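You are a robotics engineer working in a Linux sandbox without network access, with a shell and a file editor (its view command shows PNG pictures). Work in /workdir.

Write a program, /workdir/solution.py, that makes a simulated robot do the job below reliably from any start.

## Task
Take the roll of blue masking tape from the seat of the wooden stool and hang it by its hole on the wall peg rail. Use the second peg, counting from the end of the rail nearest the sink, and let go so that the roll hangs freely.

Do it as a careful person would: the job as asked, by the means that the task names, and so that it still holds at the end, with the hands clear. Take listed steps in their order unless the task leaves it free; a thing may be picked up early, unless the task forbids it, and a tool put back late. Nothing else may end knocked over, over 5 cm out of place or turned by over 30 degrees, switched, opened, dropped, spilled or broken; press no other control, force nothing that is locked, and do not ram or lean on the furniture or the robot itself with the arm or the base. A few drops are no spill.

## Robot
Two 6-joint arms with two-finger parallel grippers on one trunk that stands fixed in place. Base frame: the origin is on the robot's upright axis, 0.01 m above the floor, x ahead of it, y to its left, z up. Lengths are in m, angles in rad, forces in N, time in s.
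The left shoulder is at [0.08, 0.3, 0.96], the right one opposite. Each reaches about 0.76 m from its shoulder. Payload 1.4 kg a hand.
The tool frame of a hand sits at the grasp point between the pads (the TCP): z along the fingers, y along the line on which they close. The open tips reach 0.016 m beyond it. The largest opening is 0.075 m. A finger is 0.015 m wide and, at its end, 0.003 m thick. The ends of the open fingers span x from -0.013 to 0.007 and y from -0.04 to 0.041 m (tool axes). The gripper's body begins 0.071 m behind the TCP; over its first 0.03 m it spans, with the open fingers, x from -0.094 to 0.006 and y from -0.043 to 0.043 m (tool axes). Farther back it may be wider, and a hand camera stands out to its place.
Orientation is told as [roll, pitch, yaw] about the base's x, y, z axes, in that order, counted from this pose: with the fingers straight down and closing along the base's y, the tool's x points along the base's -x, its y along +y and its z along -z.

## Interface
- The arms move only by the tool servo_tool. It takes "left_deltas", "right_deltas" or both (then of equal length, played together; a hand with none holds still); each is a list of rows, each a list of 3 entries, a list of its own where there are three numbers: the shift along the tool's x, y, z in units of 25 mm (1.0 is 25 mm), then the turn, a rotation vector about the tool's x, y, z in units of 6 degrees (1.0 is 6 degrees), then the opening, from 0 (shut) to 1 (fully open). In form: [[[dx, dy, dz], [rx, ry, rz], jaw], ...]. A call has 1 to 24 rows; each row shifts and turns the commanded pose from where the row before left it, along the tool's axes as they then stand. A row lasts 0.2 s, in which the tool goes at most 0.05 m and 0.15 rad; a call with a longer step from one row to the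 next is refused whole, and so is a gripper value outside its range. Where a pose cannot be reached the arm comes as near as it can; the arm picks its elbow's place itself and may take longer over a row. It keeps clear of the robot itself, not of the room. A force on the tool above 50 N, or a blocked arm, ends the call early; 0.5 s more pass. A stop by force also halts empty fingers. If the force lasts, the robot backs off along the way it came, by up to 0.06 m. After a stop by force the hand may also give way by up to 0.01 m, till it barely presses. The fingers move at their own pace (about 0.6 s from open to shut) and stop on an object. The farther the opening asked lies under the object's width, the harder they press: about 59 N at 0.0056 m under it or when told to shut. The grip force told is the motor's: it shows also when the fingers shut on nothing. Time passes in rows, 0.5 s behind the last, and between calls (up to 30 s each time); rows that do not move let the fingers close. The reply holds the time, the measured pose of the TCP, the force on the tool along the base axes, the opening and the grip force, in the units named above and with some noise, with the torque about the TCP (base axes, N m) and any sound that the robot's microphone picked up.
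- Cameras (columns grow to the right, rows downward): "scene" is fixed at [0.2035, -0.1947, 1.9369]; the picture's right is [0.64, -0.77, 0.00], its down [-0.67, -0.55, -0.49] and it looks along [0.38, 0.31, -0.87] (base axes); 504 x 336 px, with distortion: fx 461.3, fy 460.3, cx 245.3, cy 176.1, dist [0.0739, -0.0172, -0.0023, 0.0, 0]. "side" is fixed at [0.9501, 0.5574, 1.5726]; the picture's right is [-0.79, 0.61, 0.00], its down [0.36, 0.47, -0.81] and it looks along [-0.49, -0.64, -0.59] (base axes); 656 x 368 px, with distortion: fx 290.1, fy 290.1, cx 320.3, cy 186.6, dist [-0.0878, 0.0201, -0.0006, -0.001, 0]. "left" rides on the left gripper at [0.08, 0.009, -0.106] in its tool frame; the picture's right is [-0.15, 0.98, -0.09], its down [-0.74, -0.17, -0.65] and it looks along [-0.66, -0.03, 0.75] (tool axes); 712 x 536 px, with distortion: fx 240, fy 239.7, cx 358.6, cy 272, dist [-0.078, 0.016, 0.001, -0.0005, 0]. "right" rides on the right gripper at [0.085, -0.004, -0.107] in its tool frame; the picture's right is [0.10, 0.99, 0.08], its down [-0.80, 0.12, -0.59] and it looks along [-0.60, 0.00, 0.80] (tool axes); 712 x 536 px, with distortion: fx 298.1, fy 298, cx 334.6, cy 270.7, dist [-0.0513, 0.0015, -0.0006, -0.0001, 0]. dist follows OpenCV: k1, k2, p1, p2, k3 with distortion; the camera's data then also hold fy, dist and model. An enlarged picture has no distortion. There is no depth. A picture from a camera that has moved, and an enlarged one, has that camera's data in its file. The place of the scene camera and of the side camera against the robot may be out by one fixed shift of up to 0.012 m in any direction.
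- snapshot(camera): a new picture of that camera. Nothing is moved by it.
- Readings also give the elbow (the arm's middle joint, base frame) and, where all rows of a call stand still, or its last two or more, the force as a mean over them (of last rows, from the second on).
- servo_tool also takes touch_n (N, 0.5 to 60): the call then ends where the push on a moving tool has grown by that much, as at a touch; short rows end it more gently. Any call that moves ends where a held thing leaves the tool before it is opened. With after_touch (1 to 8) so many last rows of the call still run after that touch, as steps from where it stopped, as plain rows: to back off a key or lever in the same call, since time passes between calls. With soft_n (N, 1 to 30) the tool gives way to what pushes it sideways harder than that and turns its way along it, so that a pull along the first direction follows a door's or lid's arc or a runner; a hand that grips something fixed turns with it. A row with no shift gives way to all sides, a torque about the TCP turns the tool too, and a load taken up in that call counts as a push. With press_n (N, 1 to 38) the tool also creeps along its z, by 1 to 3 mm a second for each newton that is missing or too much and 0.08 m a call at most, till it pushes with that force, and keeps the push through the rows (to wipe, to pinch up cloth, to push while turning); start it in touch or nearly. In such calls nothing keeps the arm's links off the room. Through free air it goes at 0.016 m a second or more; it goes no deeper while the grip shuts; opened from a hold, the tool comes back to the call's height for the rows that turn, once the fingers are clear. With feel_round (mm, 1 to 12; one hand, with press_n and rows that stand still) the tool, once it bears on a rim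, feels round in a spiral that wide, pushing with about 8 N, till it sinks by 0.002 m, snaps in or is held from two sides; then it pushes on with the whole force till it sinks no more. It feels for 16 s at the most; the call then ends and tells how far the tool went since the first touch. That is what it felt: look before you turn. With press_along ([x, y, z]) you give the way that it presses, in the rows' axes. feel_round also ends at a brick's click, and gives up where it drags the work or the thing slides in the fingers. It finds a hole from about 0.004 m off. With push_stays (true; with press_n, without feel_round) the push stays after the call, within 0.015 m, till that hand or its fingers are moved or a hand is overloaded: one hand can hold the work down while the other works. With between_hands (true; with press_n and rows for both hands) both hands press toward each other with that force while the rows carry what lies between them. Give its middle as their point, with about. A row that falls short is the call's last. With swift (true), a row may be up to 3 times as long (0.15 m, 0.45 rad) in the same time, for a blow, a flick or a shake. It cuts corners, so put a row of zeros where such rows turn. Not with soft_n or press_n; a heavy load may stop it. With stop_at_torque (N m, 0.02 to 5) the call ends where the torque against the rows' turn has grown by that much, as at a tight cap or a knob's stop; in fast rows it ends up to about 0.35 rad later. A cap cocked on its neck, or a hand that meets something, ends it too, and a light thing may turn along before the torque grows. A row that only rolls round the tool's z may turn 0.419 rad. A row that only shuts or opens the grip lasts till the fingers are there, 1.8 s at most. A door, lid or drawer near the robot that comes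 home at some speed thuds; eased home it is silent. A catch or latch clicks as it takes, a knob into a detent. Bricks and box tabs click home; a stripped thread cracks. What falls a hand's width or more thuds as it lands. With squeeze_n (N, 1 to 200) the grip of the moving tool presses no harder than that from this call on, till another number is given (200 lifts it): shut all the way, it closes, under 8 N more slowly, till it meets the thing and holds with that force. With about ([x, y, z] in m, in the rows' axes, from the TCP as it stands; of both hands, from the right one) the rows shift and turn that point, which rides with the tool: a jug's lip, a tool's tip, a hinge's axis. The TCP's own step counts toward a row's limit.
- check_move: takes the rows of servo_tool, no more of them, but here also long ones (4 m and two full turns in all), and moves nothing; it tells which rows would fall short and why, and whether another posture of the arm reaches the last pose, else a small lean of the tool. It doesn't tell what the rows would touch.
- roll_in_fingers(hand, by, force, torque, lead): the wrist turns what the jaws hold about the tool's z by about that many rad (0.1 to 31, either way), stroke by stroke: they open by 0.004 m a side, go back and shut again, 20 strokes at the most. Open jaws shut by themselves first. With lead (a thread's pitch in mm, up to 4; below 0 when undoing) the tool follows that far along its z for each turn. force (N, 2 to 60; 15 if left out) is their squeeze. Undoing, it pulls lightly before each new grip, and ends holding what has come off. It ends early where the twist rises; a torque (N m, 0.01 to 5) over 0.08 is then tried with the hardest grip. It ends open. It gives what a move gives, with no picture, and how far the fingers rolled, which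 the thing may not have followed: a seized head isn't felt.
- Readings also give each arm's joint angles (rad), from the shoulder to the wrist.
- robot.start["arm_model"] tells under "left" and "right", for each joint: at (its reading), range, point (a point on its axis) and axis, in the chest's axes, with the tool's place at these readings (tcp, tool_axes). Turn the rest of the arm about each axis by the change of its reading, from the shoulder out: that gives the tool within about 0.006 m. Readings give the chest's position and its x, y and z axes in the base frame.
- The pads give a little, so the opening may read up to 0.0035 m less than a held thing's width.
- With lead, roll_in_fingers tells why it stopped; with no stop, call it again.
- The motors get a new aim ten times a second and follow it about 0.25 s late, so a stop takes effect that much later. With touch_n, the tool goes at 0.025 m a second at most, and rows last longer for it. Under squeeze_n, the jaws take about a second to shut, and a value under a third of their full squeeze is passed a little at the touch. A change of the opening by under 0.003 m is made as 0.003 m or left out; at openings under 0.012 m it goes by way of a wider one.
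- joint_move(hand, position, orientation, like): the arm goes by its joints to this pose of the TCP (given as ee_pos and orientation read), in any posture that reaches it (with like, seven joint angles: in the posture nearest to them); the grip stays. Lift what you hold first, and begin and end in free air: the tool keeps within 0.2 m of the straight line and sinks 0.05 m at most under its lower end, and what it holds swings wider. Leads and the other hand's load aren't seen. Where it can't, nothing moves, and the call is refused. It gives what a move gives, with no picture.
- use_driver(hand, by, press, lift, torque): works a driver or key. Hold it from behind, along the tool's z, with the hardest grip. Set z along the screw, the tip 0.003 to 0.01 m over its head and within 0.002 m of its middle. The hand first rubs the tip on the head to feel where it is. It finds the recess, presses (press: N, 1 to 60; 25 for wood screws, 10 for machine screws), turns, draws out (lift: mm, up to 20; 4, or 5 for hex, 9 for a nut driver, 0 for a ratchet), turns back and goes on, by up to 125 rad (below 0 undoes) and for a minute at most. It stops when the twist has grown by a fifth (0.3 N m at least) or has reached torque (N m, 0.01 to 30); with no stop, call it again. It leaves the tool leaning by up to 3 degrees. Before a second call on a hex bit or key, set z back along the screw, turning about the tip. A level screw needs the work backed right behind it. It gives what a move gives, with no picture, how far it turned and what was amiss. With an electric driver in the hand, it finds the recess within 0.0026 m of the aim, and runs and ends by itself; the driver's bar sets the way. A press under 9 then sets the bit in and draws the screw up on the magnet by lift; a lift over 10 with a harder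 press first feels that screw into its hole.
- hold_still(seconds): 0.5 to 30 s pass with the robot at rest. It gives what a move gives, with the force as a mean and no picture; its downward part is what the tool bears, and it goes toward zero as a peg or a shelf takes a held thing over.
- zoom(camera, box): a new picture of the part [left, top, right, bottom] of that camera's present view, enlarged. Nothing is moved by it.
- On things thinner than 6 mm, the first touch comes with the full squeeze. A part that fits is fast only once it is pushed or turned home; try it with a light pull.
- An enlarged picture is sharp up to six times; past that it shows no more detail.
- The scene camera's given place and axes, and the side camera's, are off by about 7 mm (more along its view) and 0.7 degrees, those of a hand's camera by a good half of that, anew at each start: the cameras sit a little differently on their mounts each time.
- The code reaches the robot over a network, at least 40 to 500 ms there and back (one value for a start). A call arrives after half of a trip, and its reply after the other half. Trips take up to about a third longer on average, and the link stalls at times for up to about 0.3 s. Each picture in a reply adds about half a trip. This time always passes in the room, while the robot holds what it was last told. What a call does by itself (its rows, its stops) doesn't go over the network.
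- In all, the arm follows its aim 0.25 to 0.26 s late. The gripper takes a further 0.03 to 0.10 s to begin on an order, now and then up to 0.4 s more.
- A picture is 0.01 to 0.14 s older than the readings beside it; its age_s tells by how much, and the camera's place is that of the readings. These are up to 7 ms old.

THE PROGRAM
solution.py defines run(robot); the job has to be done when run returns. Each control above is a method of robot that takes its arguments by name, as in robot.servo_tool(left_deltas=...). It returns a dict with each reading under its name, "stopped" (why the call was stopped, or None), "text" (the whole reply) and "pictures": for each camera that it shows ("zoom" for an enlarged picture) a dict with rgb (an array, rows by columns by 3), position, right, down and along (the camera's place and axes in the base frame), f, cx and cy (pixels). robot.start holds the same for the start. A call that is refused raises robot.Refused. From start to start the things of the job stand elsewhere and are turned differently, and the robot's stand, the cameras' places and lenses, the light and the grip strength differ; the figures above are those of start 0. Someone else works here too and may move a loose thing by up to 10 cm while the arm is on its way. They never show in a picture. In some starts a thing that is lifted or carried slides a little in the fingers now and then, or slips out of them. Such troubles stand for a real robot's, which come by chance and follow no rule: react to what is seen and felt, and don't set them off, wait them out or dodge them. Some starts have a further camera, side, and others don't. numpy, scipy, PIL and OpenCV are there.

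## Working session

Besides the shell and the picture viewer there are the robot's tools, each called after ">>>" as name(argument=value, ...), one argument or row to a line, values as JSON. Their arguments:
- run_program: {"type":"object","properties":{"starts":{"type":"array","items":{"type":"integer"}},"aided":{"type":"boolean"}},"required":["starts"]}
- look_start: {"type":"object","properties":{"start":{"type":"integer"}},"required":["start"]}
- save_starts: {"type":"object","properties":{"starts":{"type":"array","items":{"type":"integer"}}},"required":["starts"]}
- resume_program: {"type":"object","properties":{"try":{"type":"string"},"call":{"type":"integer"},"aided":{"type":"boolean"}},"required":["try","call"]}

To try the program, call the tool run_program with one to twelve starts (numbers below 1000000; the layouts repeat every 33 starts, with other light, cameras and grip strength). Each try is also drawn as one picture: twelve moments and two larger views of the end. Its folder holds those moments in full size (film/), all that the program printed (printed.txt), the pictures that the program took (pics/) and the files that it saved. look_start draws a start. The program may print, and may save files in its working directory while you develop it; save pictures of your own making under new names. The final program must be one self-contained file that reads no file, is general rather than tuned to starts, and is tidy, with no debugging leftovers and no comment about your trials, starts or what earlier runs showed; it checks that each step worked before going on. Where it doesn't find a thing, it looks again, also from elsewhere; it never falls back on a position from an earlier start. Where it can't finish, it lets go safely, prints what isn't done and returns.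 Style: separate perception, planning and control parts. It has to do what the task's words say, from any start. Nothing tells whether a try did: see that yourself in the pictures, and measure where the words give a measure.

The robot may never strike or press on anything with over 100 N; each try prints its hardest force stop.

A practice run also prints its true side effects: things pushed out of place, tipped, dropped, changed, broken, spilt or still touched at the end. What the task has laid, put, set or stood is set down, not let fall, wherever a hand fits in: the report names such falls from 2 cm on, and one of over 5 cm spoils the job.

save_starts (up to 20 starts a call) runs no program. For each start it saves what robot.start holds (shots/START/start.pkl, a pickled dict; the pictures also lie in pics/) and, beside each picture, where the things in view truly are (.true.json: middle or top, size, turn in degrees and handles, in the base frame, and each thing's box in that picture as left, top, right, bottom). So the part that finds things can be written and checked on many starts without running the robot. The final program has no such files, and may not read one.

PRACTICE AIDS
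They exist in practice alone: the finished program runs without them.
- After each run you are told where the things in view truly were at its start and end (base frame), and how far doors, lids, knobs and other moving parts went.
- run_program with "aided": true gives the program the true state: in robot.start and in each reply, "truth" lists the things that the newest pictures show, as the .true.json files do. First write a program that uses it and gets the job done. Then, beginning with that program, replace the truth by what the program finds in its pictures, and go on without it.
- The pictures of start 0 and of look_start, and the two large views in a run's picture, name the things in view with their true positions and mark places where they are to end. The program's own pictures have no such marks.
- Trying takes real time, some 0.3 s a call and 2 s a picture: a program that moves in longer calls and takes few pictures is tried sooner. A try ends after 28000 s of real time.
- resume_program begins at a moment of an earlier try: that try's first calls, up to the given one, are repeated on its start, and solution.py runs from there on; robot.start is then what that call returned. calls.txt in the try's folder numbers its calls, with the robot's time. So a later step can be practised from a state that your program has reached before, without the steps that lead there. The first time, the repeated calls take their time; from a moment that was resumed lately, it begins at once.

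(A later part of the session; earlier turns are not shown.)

View /workdir/dev/ends_035.png

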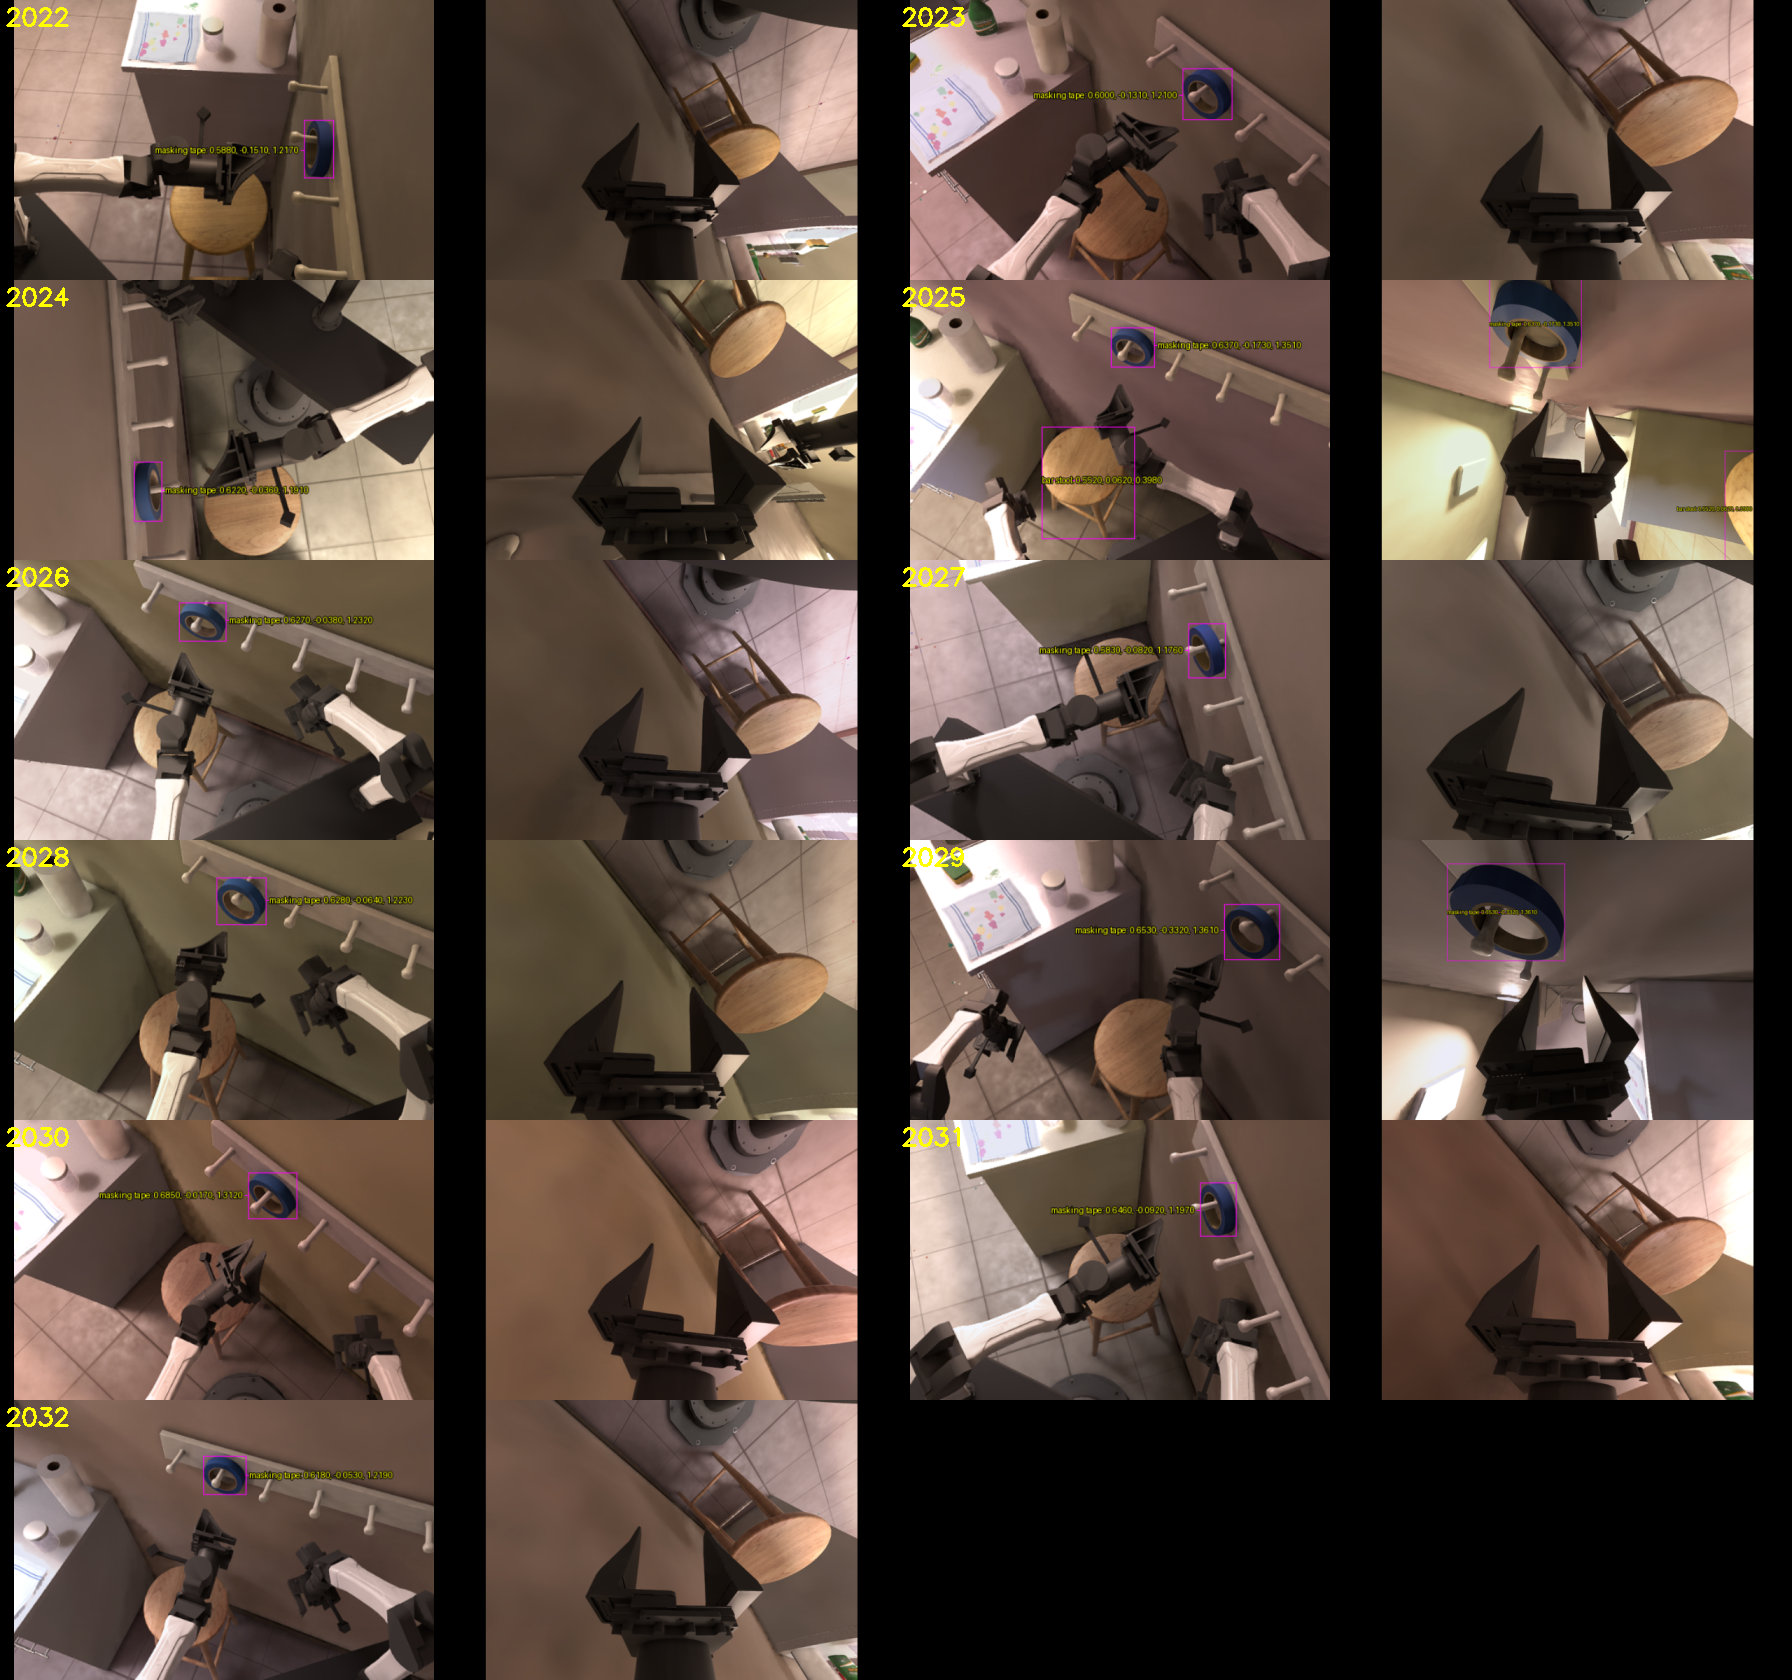

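View /workdir/dev/ends_034.png

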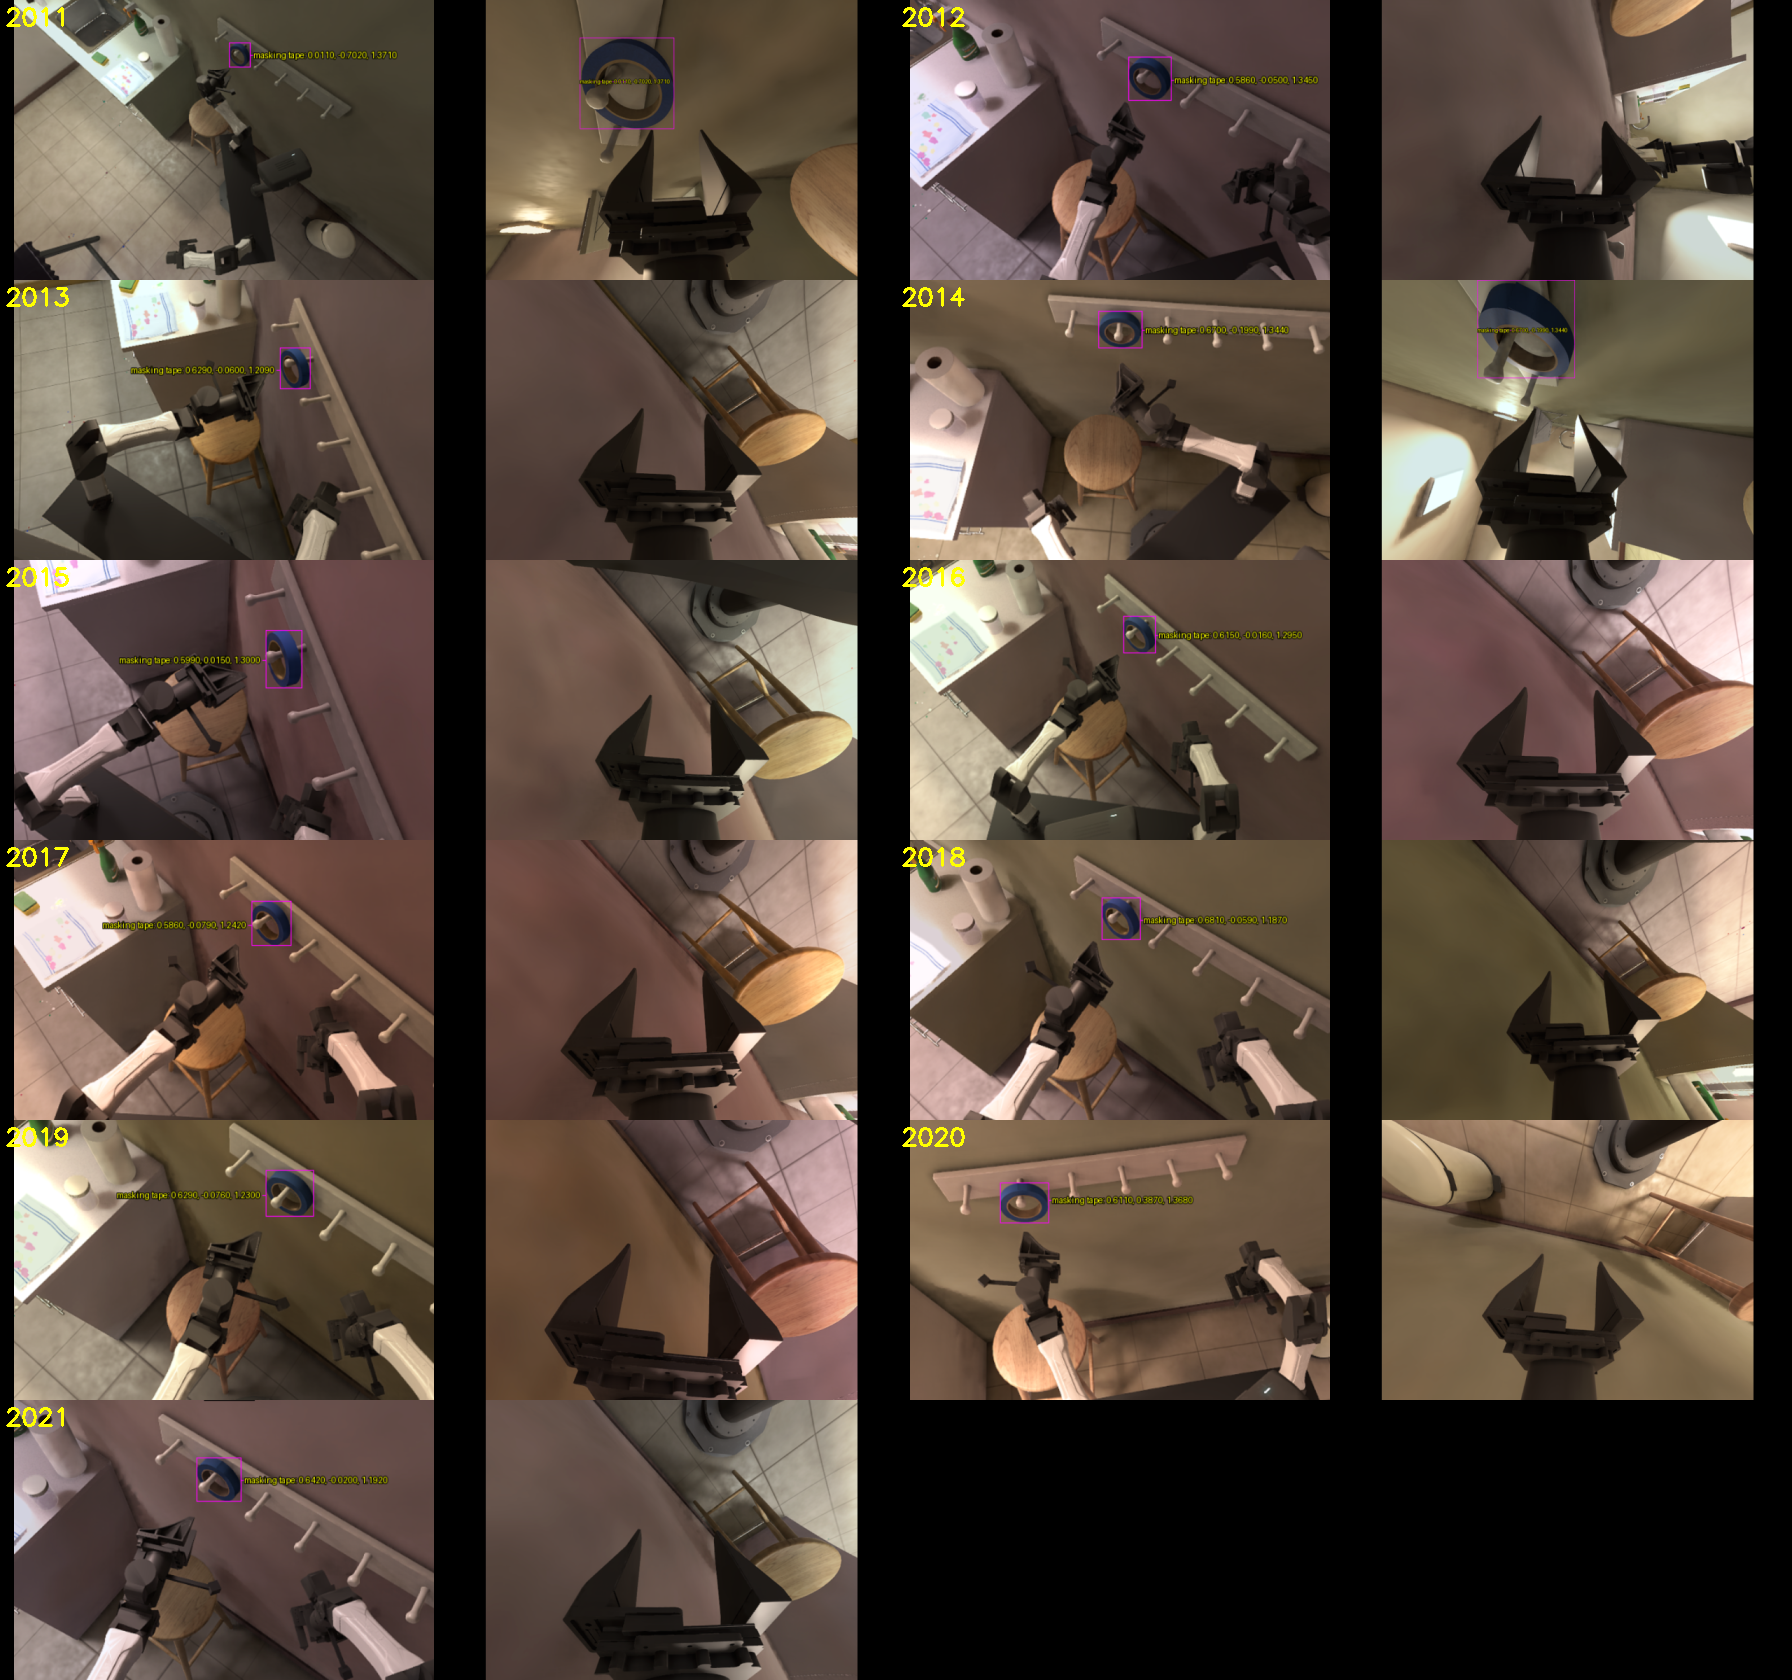

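View /workdir/dev/ends_033.png

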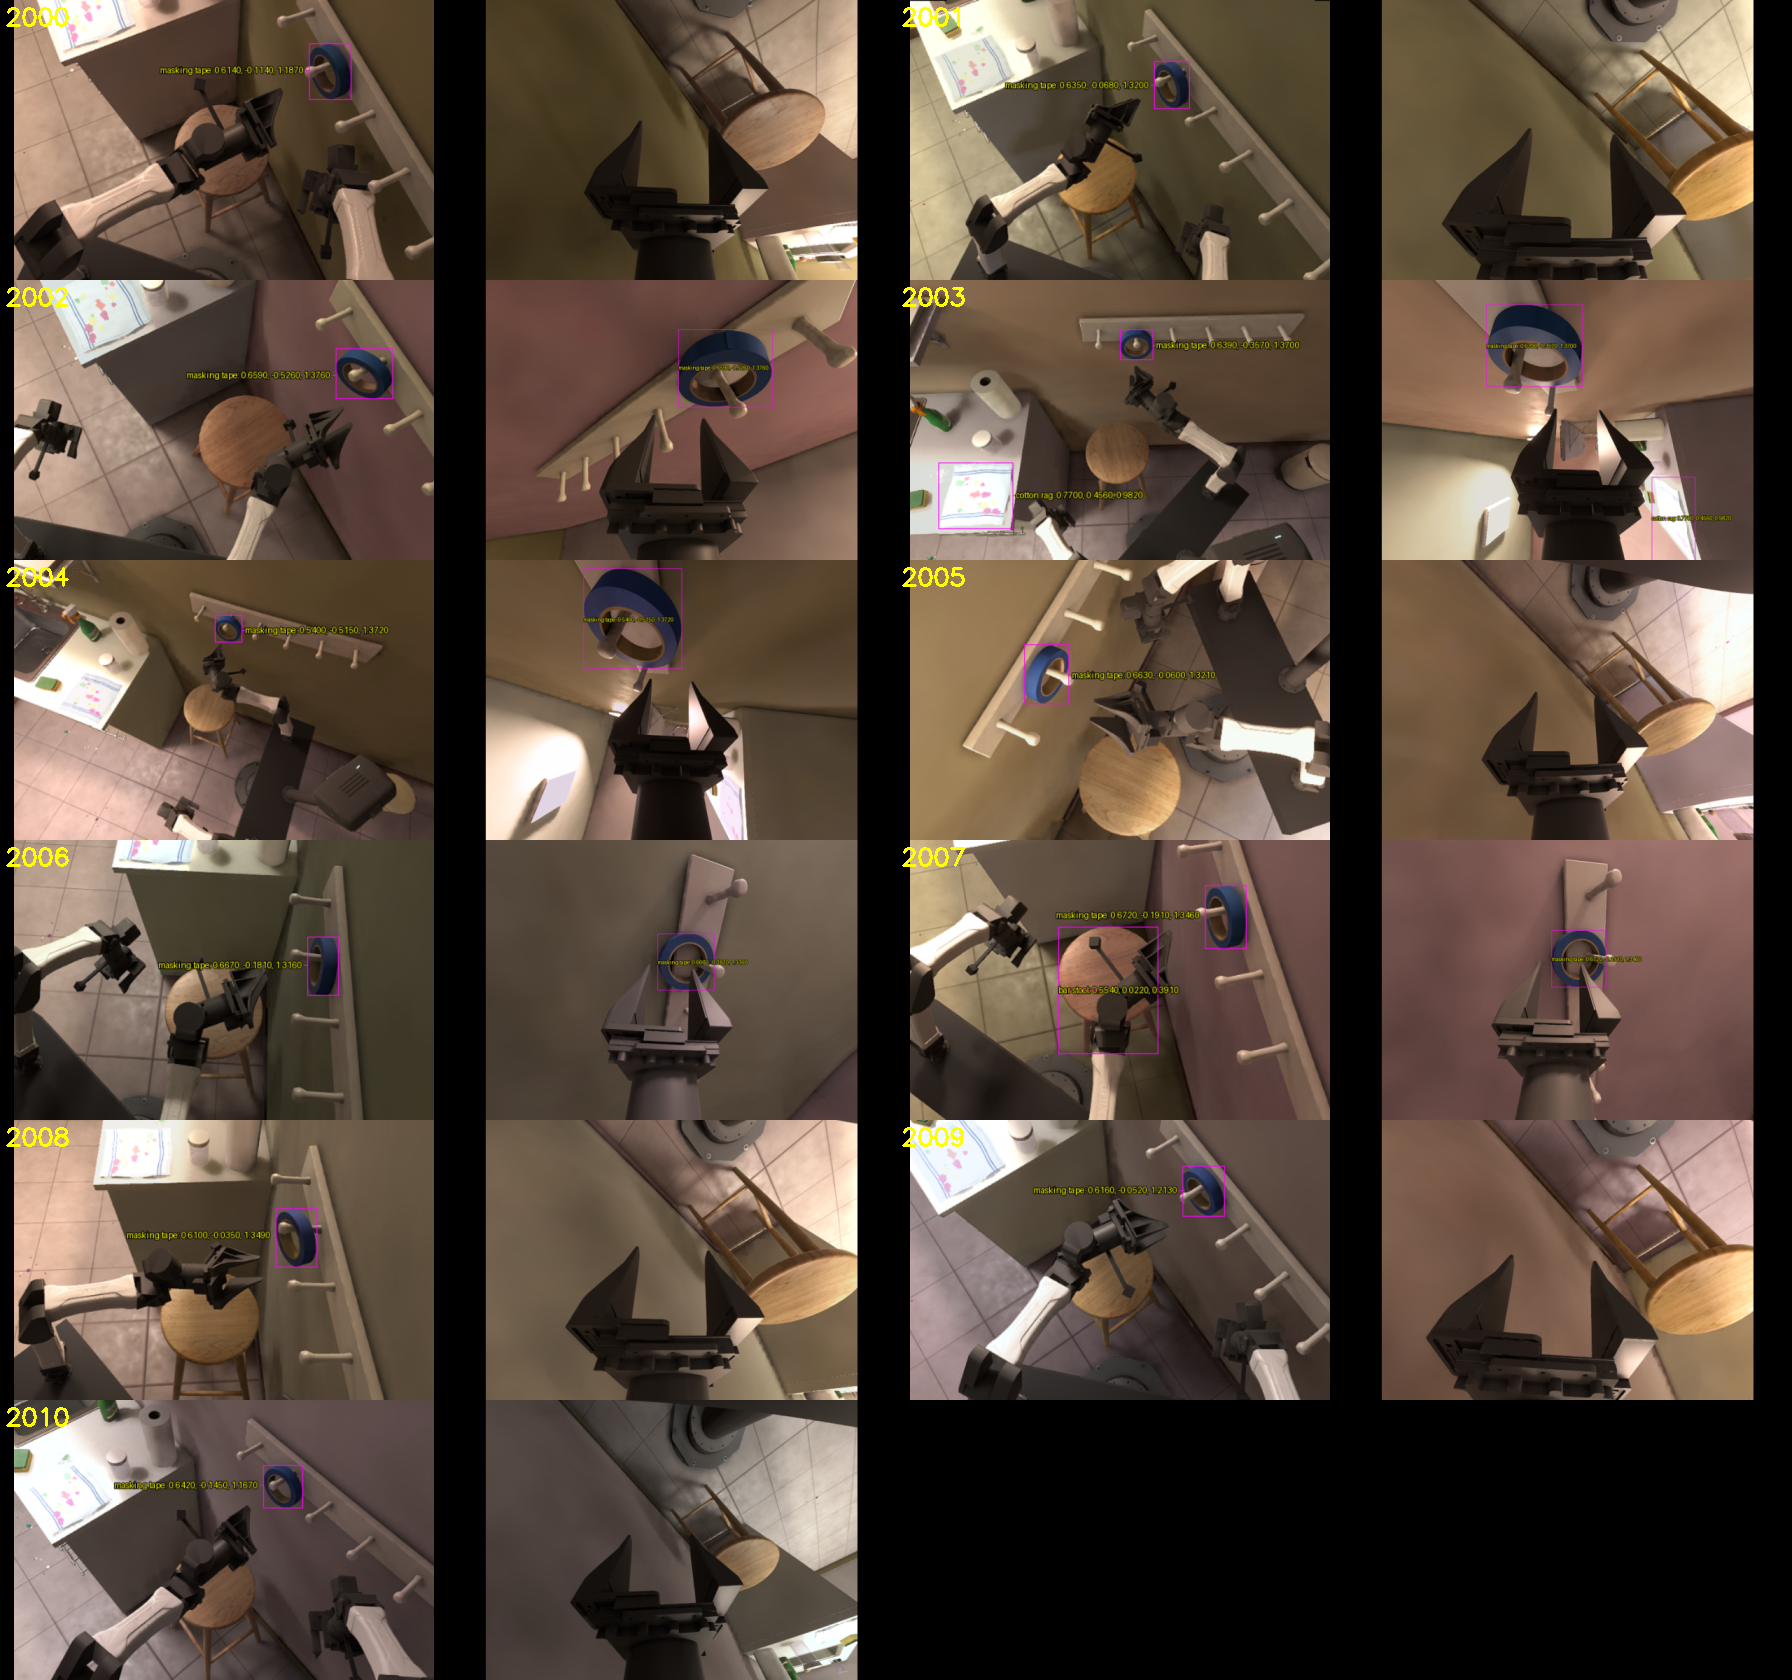

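```bash
cd /workdir && cat dev/p[0-9]_*.py | md5sum && md5sum solution.py && grep -nE "open\(['\"]|truth|pickle|imwrite|\.json" solution.py; for d in $(ls -dv runs/03[345]_start*); do echo "$(basename $d): $(cat $d/printed.txt | tr '\n' '|')"; done
```

```text
e6330a5193e7fd6ce1ef08921a6e6665  -
e6330a5193e7fd6ce1ef08921a6e6665  solution.py
033_start2000: The roll hangs on the second peg.|
033_start2001: A step failed: the roll is no longer where it was.|The roll hangs on the second peg.|
033_start2002: The roll hangs on the second peg.|
033_start2003: The roll hangs on the second peg.|
033_start2004: The roll hangs on the second peg.|
033_start2005: The roll hangs on the second peg.|
033_start2006: The roll hangs on the second peg.|
033_start2007: The roll hangs on the second peg.|
033_start2008: The roll hangs on the second peg.|
033_start2009: The roll hangs on the second peg.|
033_start2010: A step failed: the roll is no longer where it was.|The roll hangs on the second peg.|
034_start2011: A step failed: the roll is no longer where it was.|The roll hangs on the second peg.|
034_start2012: The roll hangs on the second peg.|
034_start2013: A step failed: the roll is no longer where it was.|The roll hangs on the second peg.|
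034_start2014: The roll hangs on the second peg.|
034_start2015: A step failed: the roll is no longer where it was.|A step failed: the roll slipped out of the fingers.|The roll hangs on the second peg.|
034_start2016: The roll hangs on the second peg.|
034_start2017: The roll hangs on the second peg.|
034_start2018: The roll hangs on the second peg.|
034_start2019: A step failed: the fingers did not get over the roll's wall.|A step failed: the fingers did not get over the roll's wall.|The roll hangs on the second peg.|
034_start2020: A step failed: the roll is no longer where it was.|The roll hangs on the second peg.|
034_start2021: The roll hangs on the second peg.|
035_start2022: A step failed: the roll slipped out of the fingers.|The roll hangs on the second peg.|
035_start2023: A step failed: the roll slipped out of the fingers.|The roll hangs on the second peg.|
035_start2024: A step failed: the hand's camera does not show where the rail begins.|A step failed: the pegs had been miscounted.|The roll hangs on the second peg.|
035_start2025: A step failed: the roll did not come down on the seat.|A step failed: the peg is out of reach with this grip.|The roll hangs on the second peg.|
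035_start2026: A step failed: the roll is no longer where it was.|The roll hangs on the second peg.|
035_start2027: The roll hangs on the second peg.|
035_start2028: The roll hangs on the second peg.|
035_start2029: The roll hangs on the second peg.|
035_start2030: The roll hangs on the second peg.|
035_start2031: The roll hangs on the second peg.|
035_start2032: A step failed: the roll is no longer where it was.|The roll hangs on the second peg.|
```

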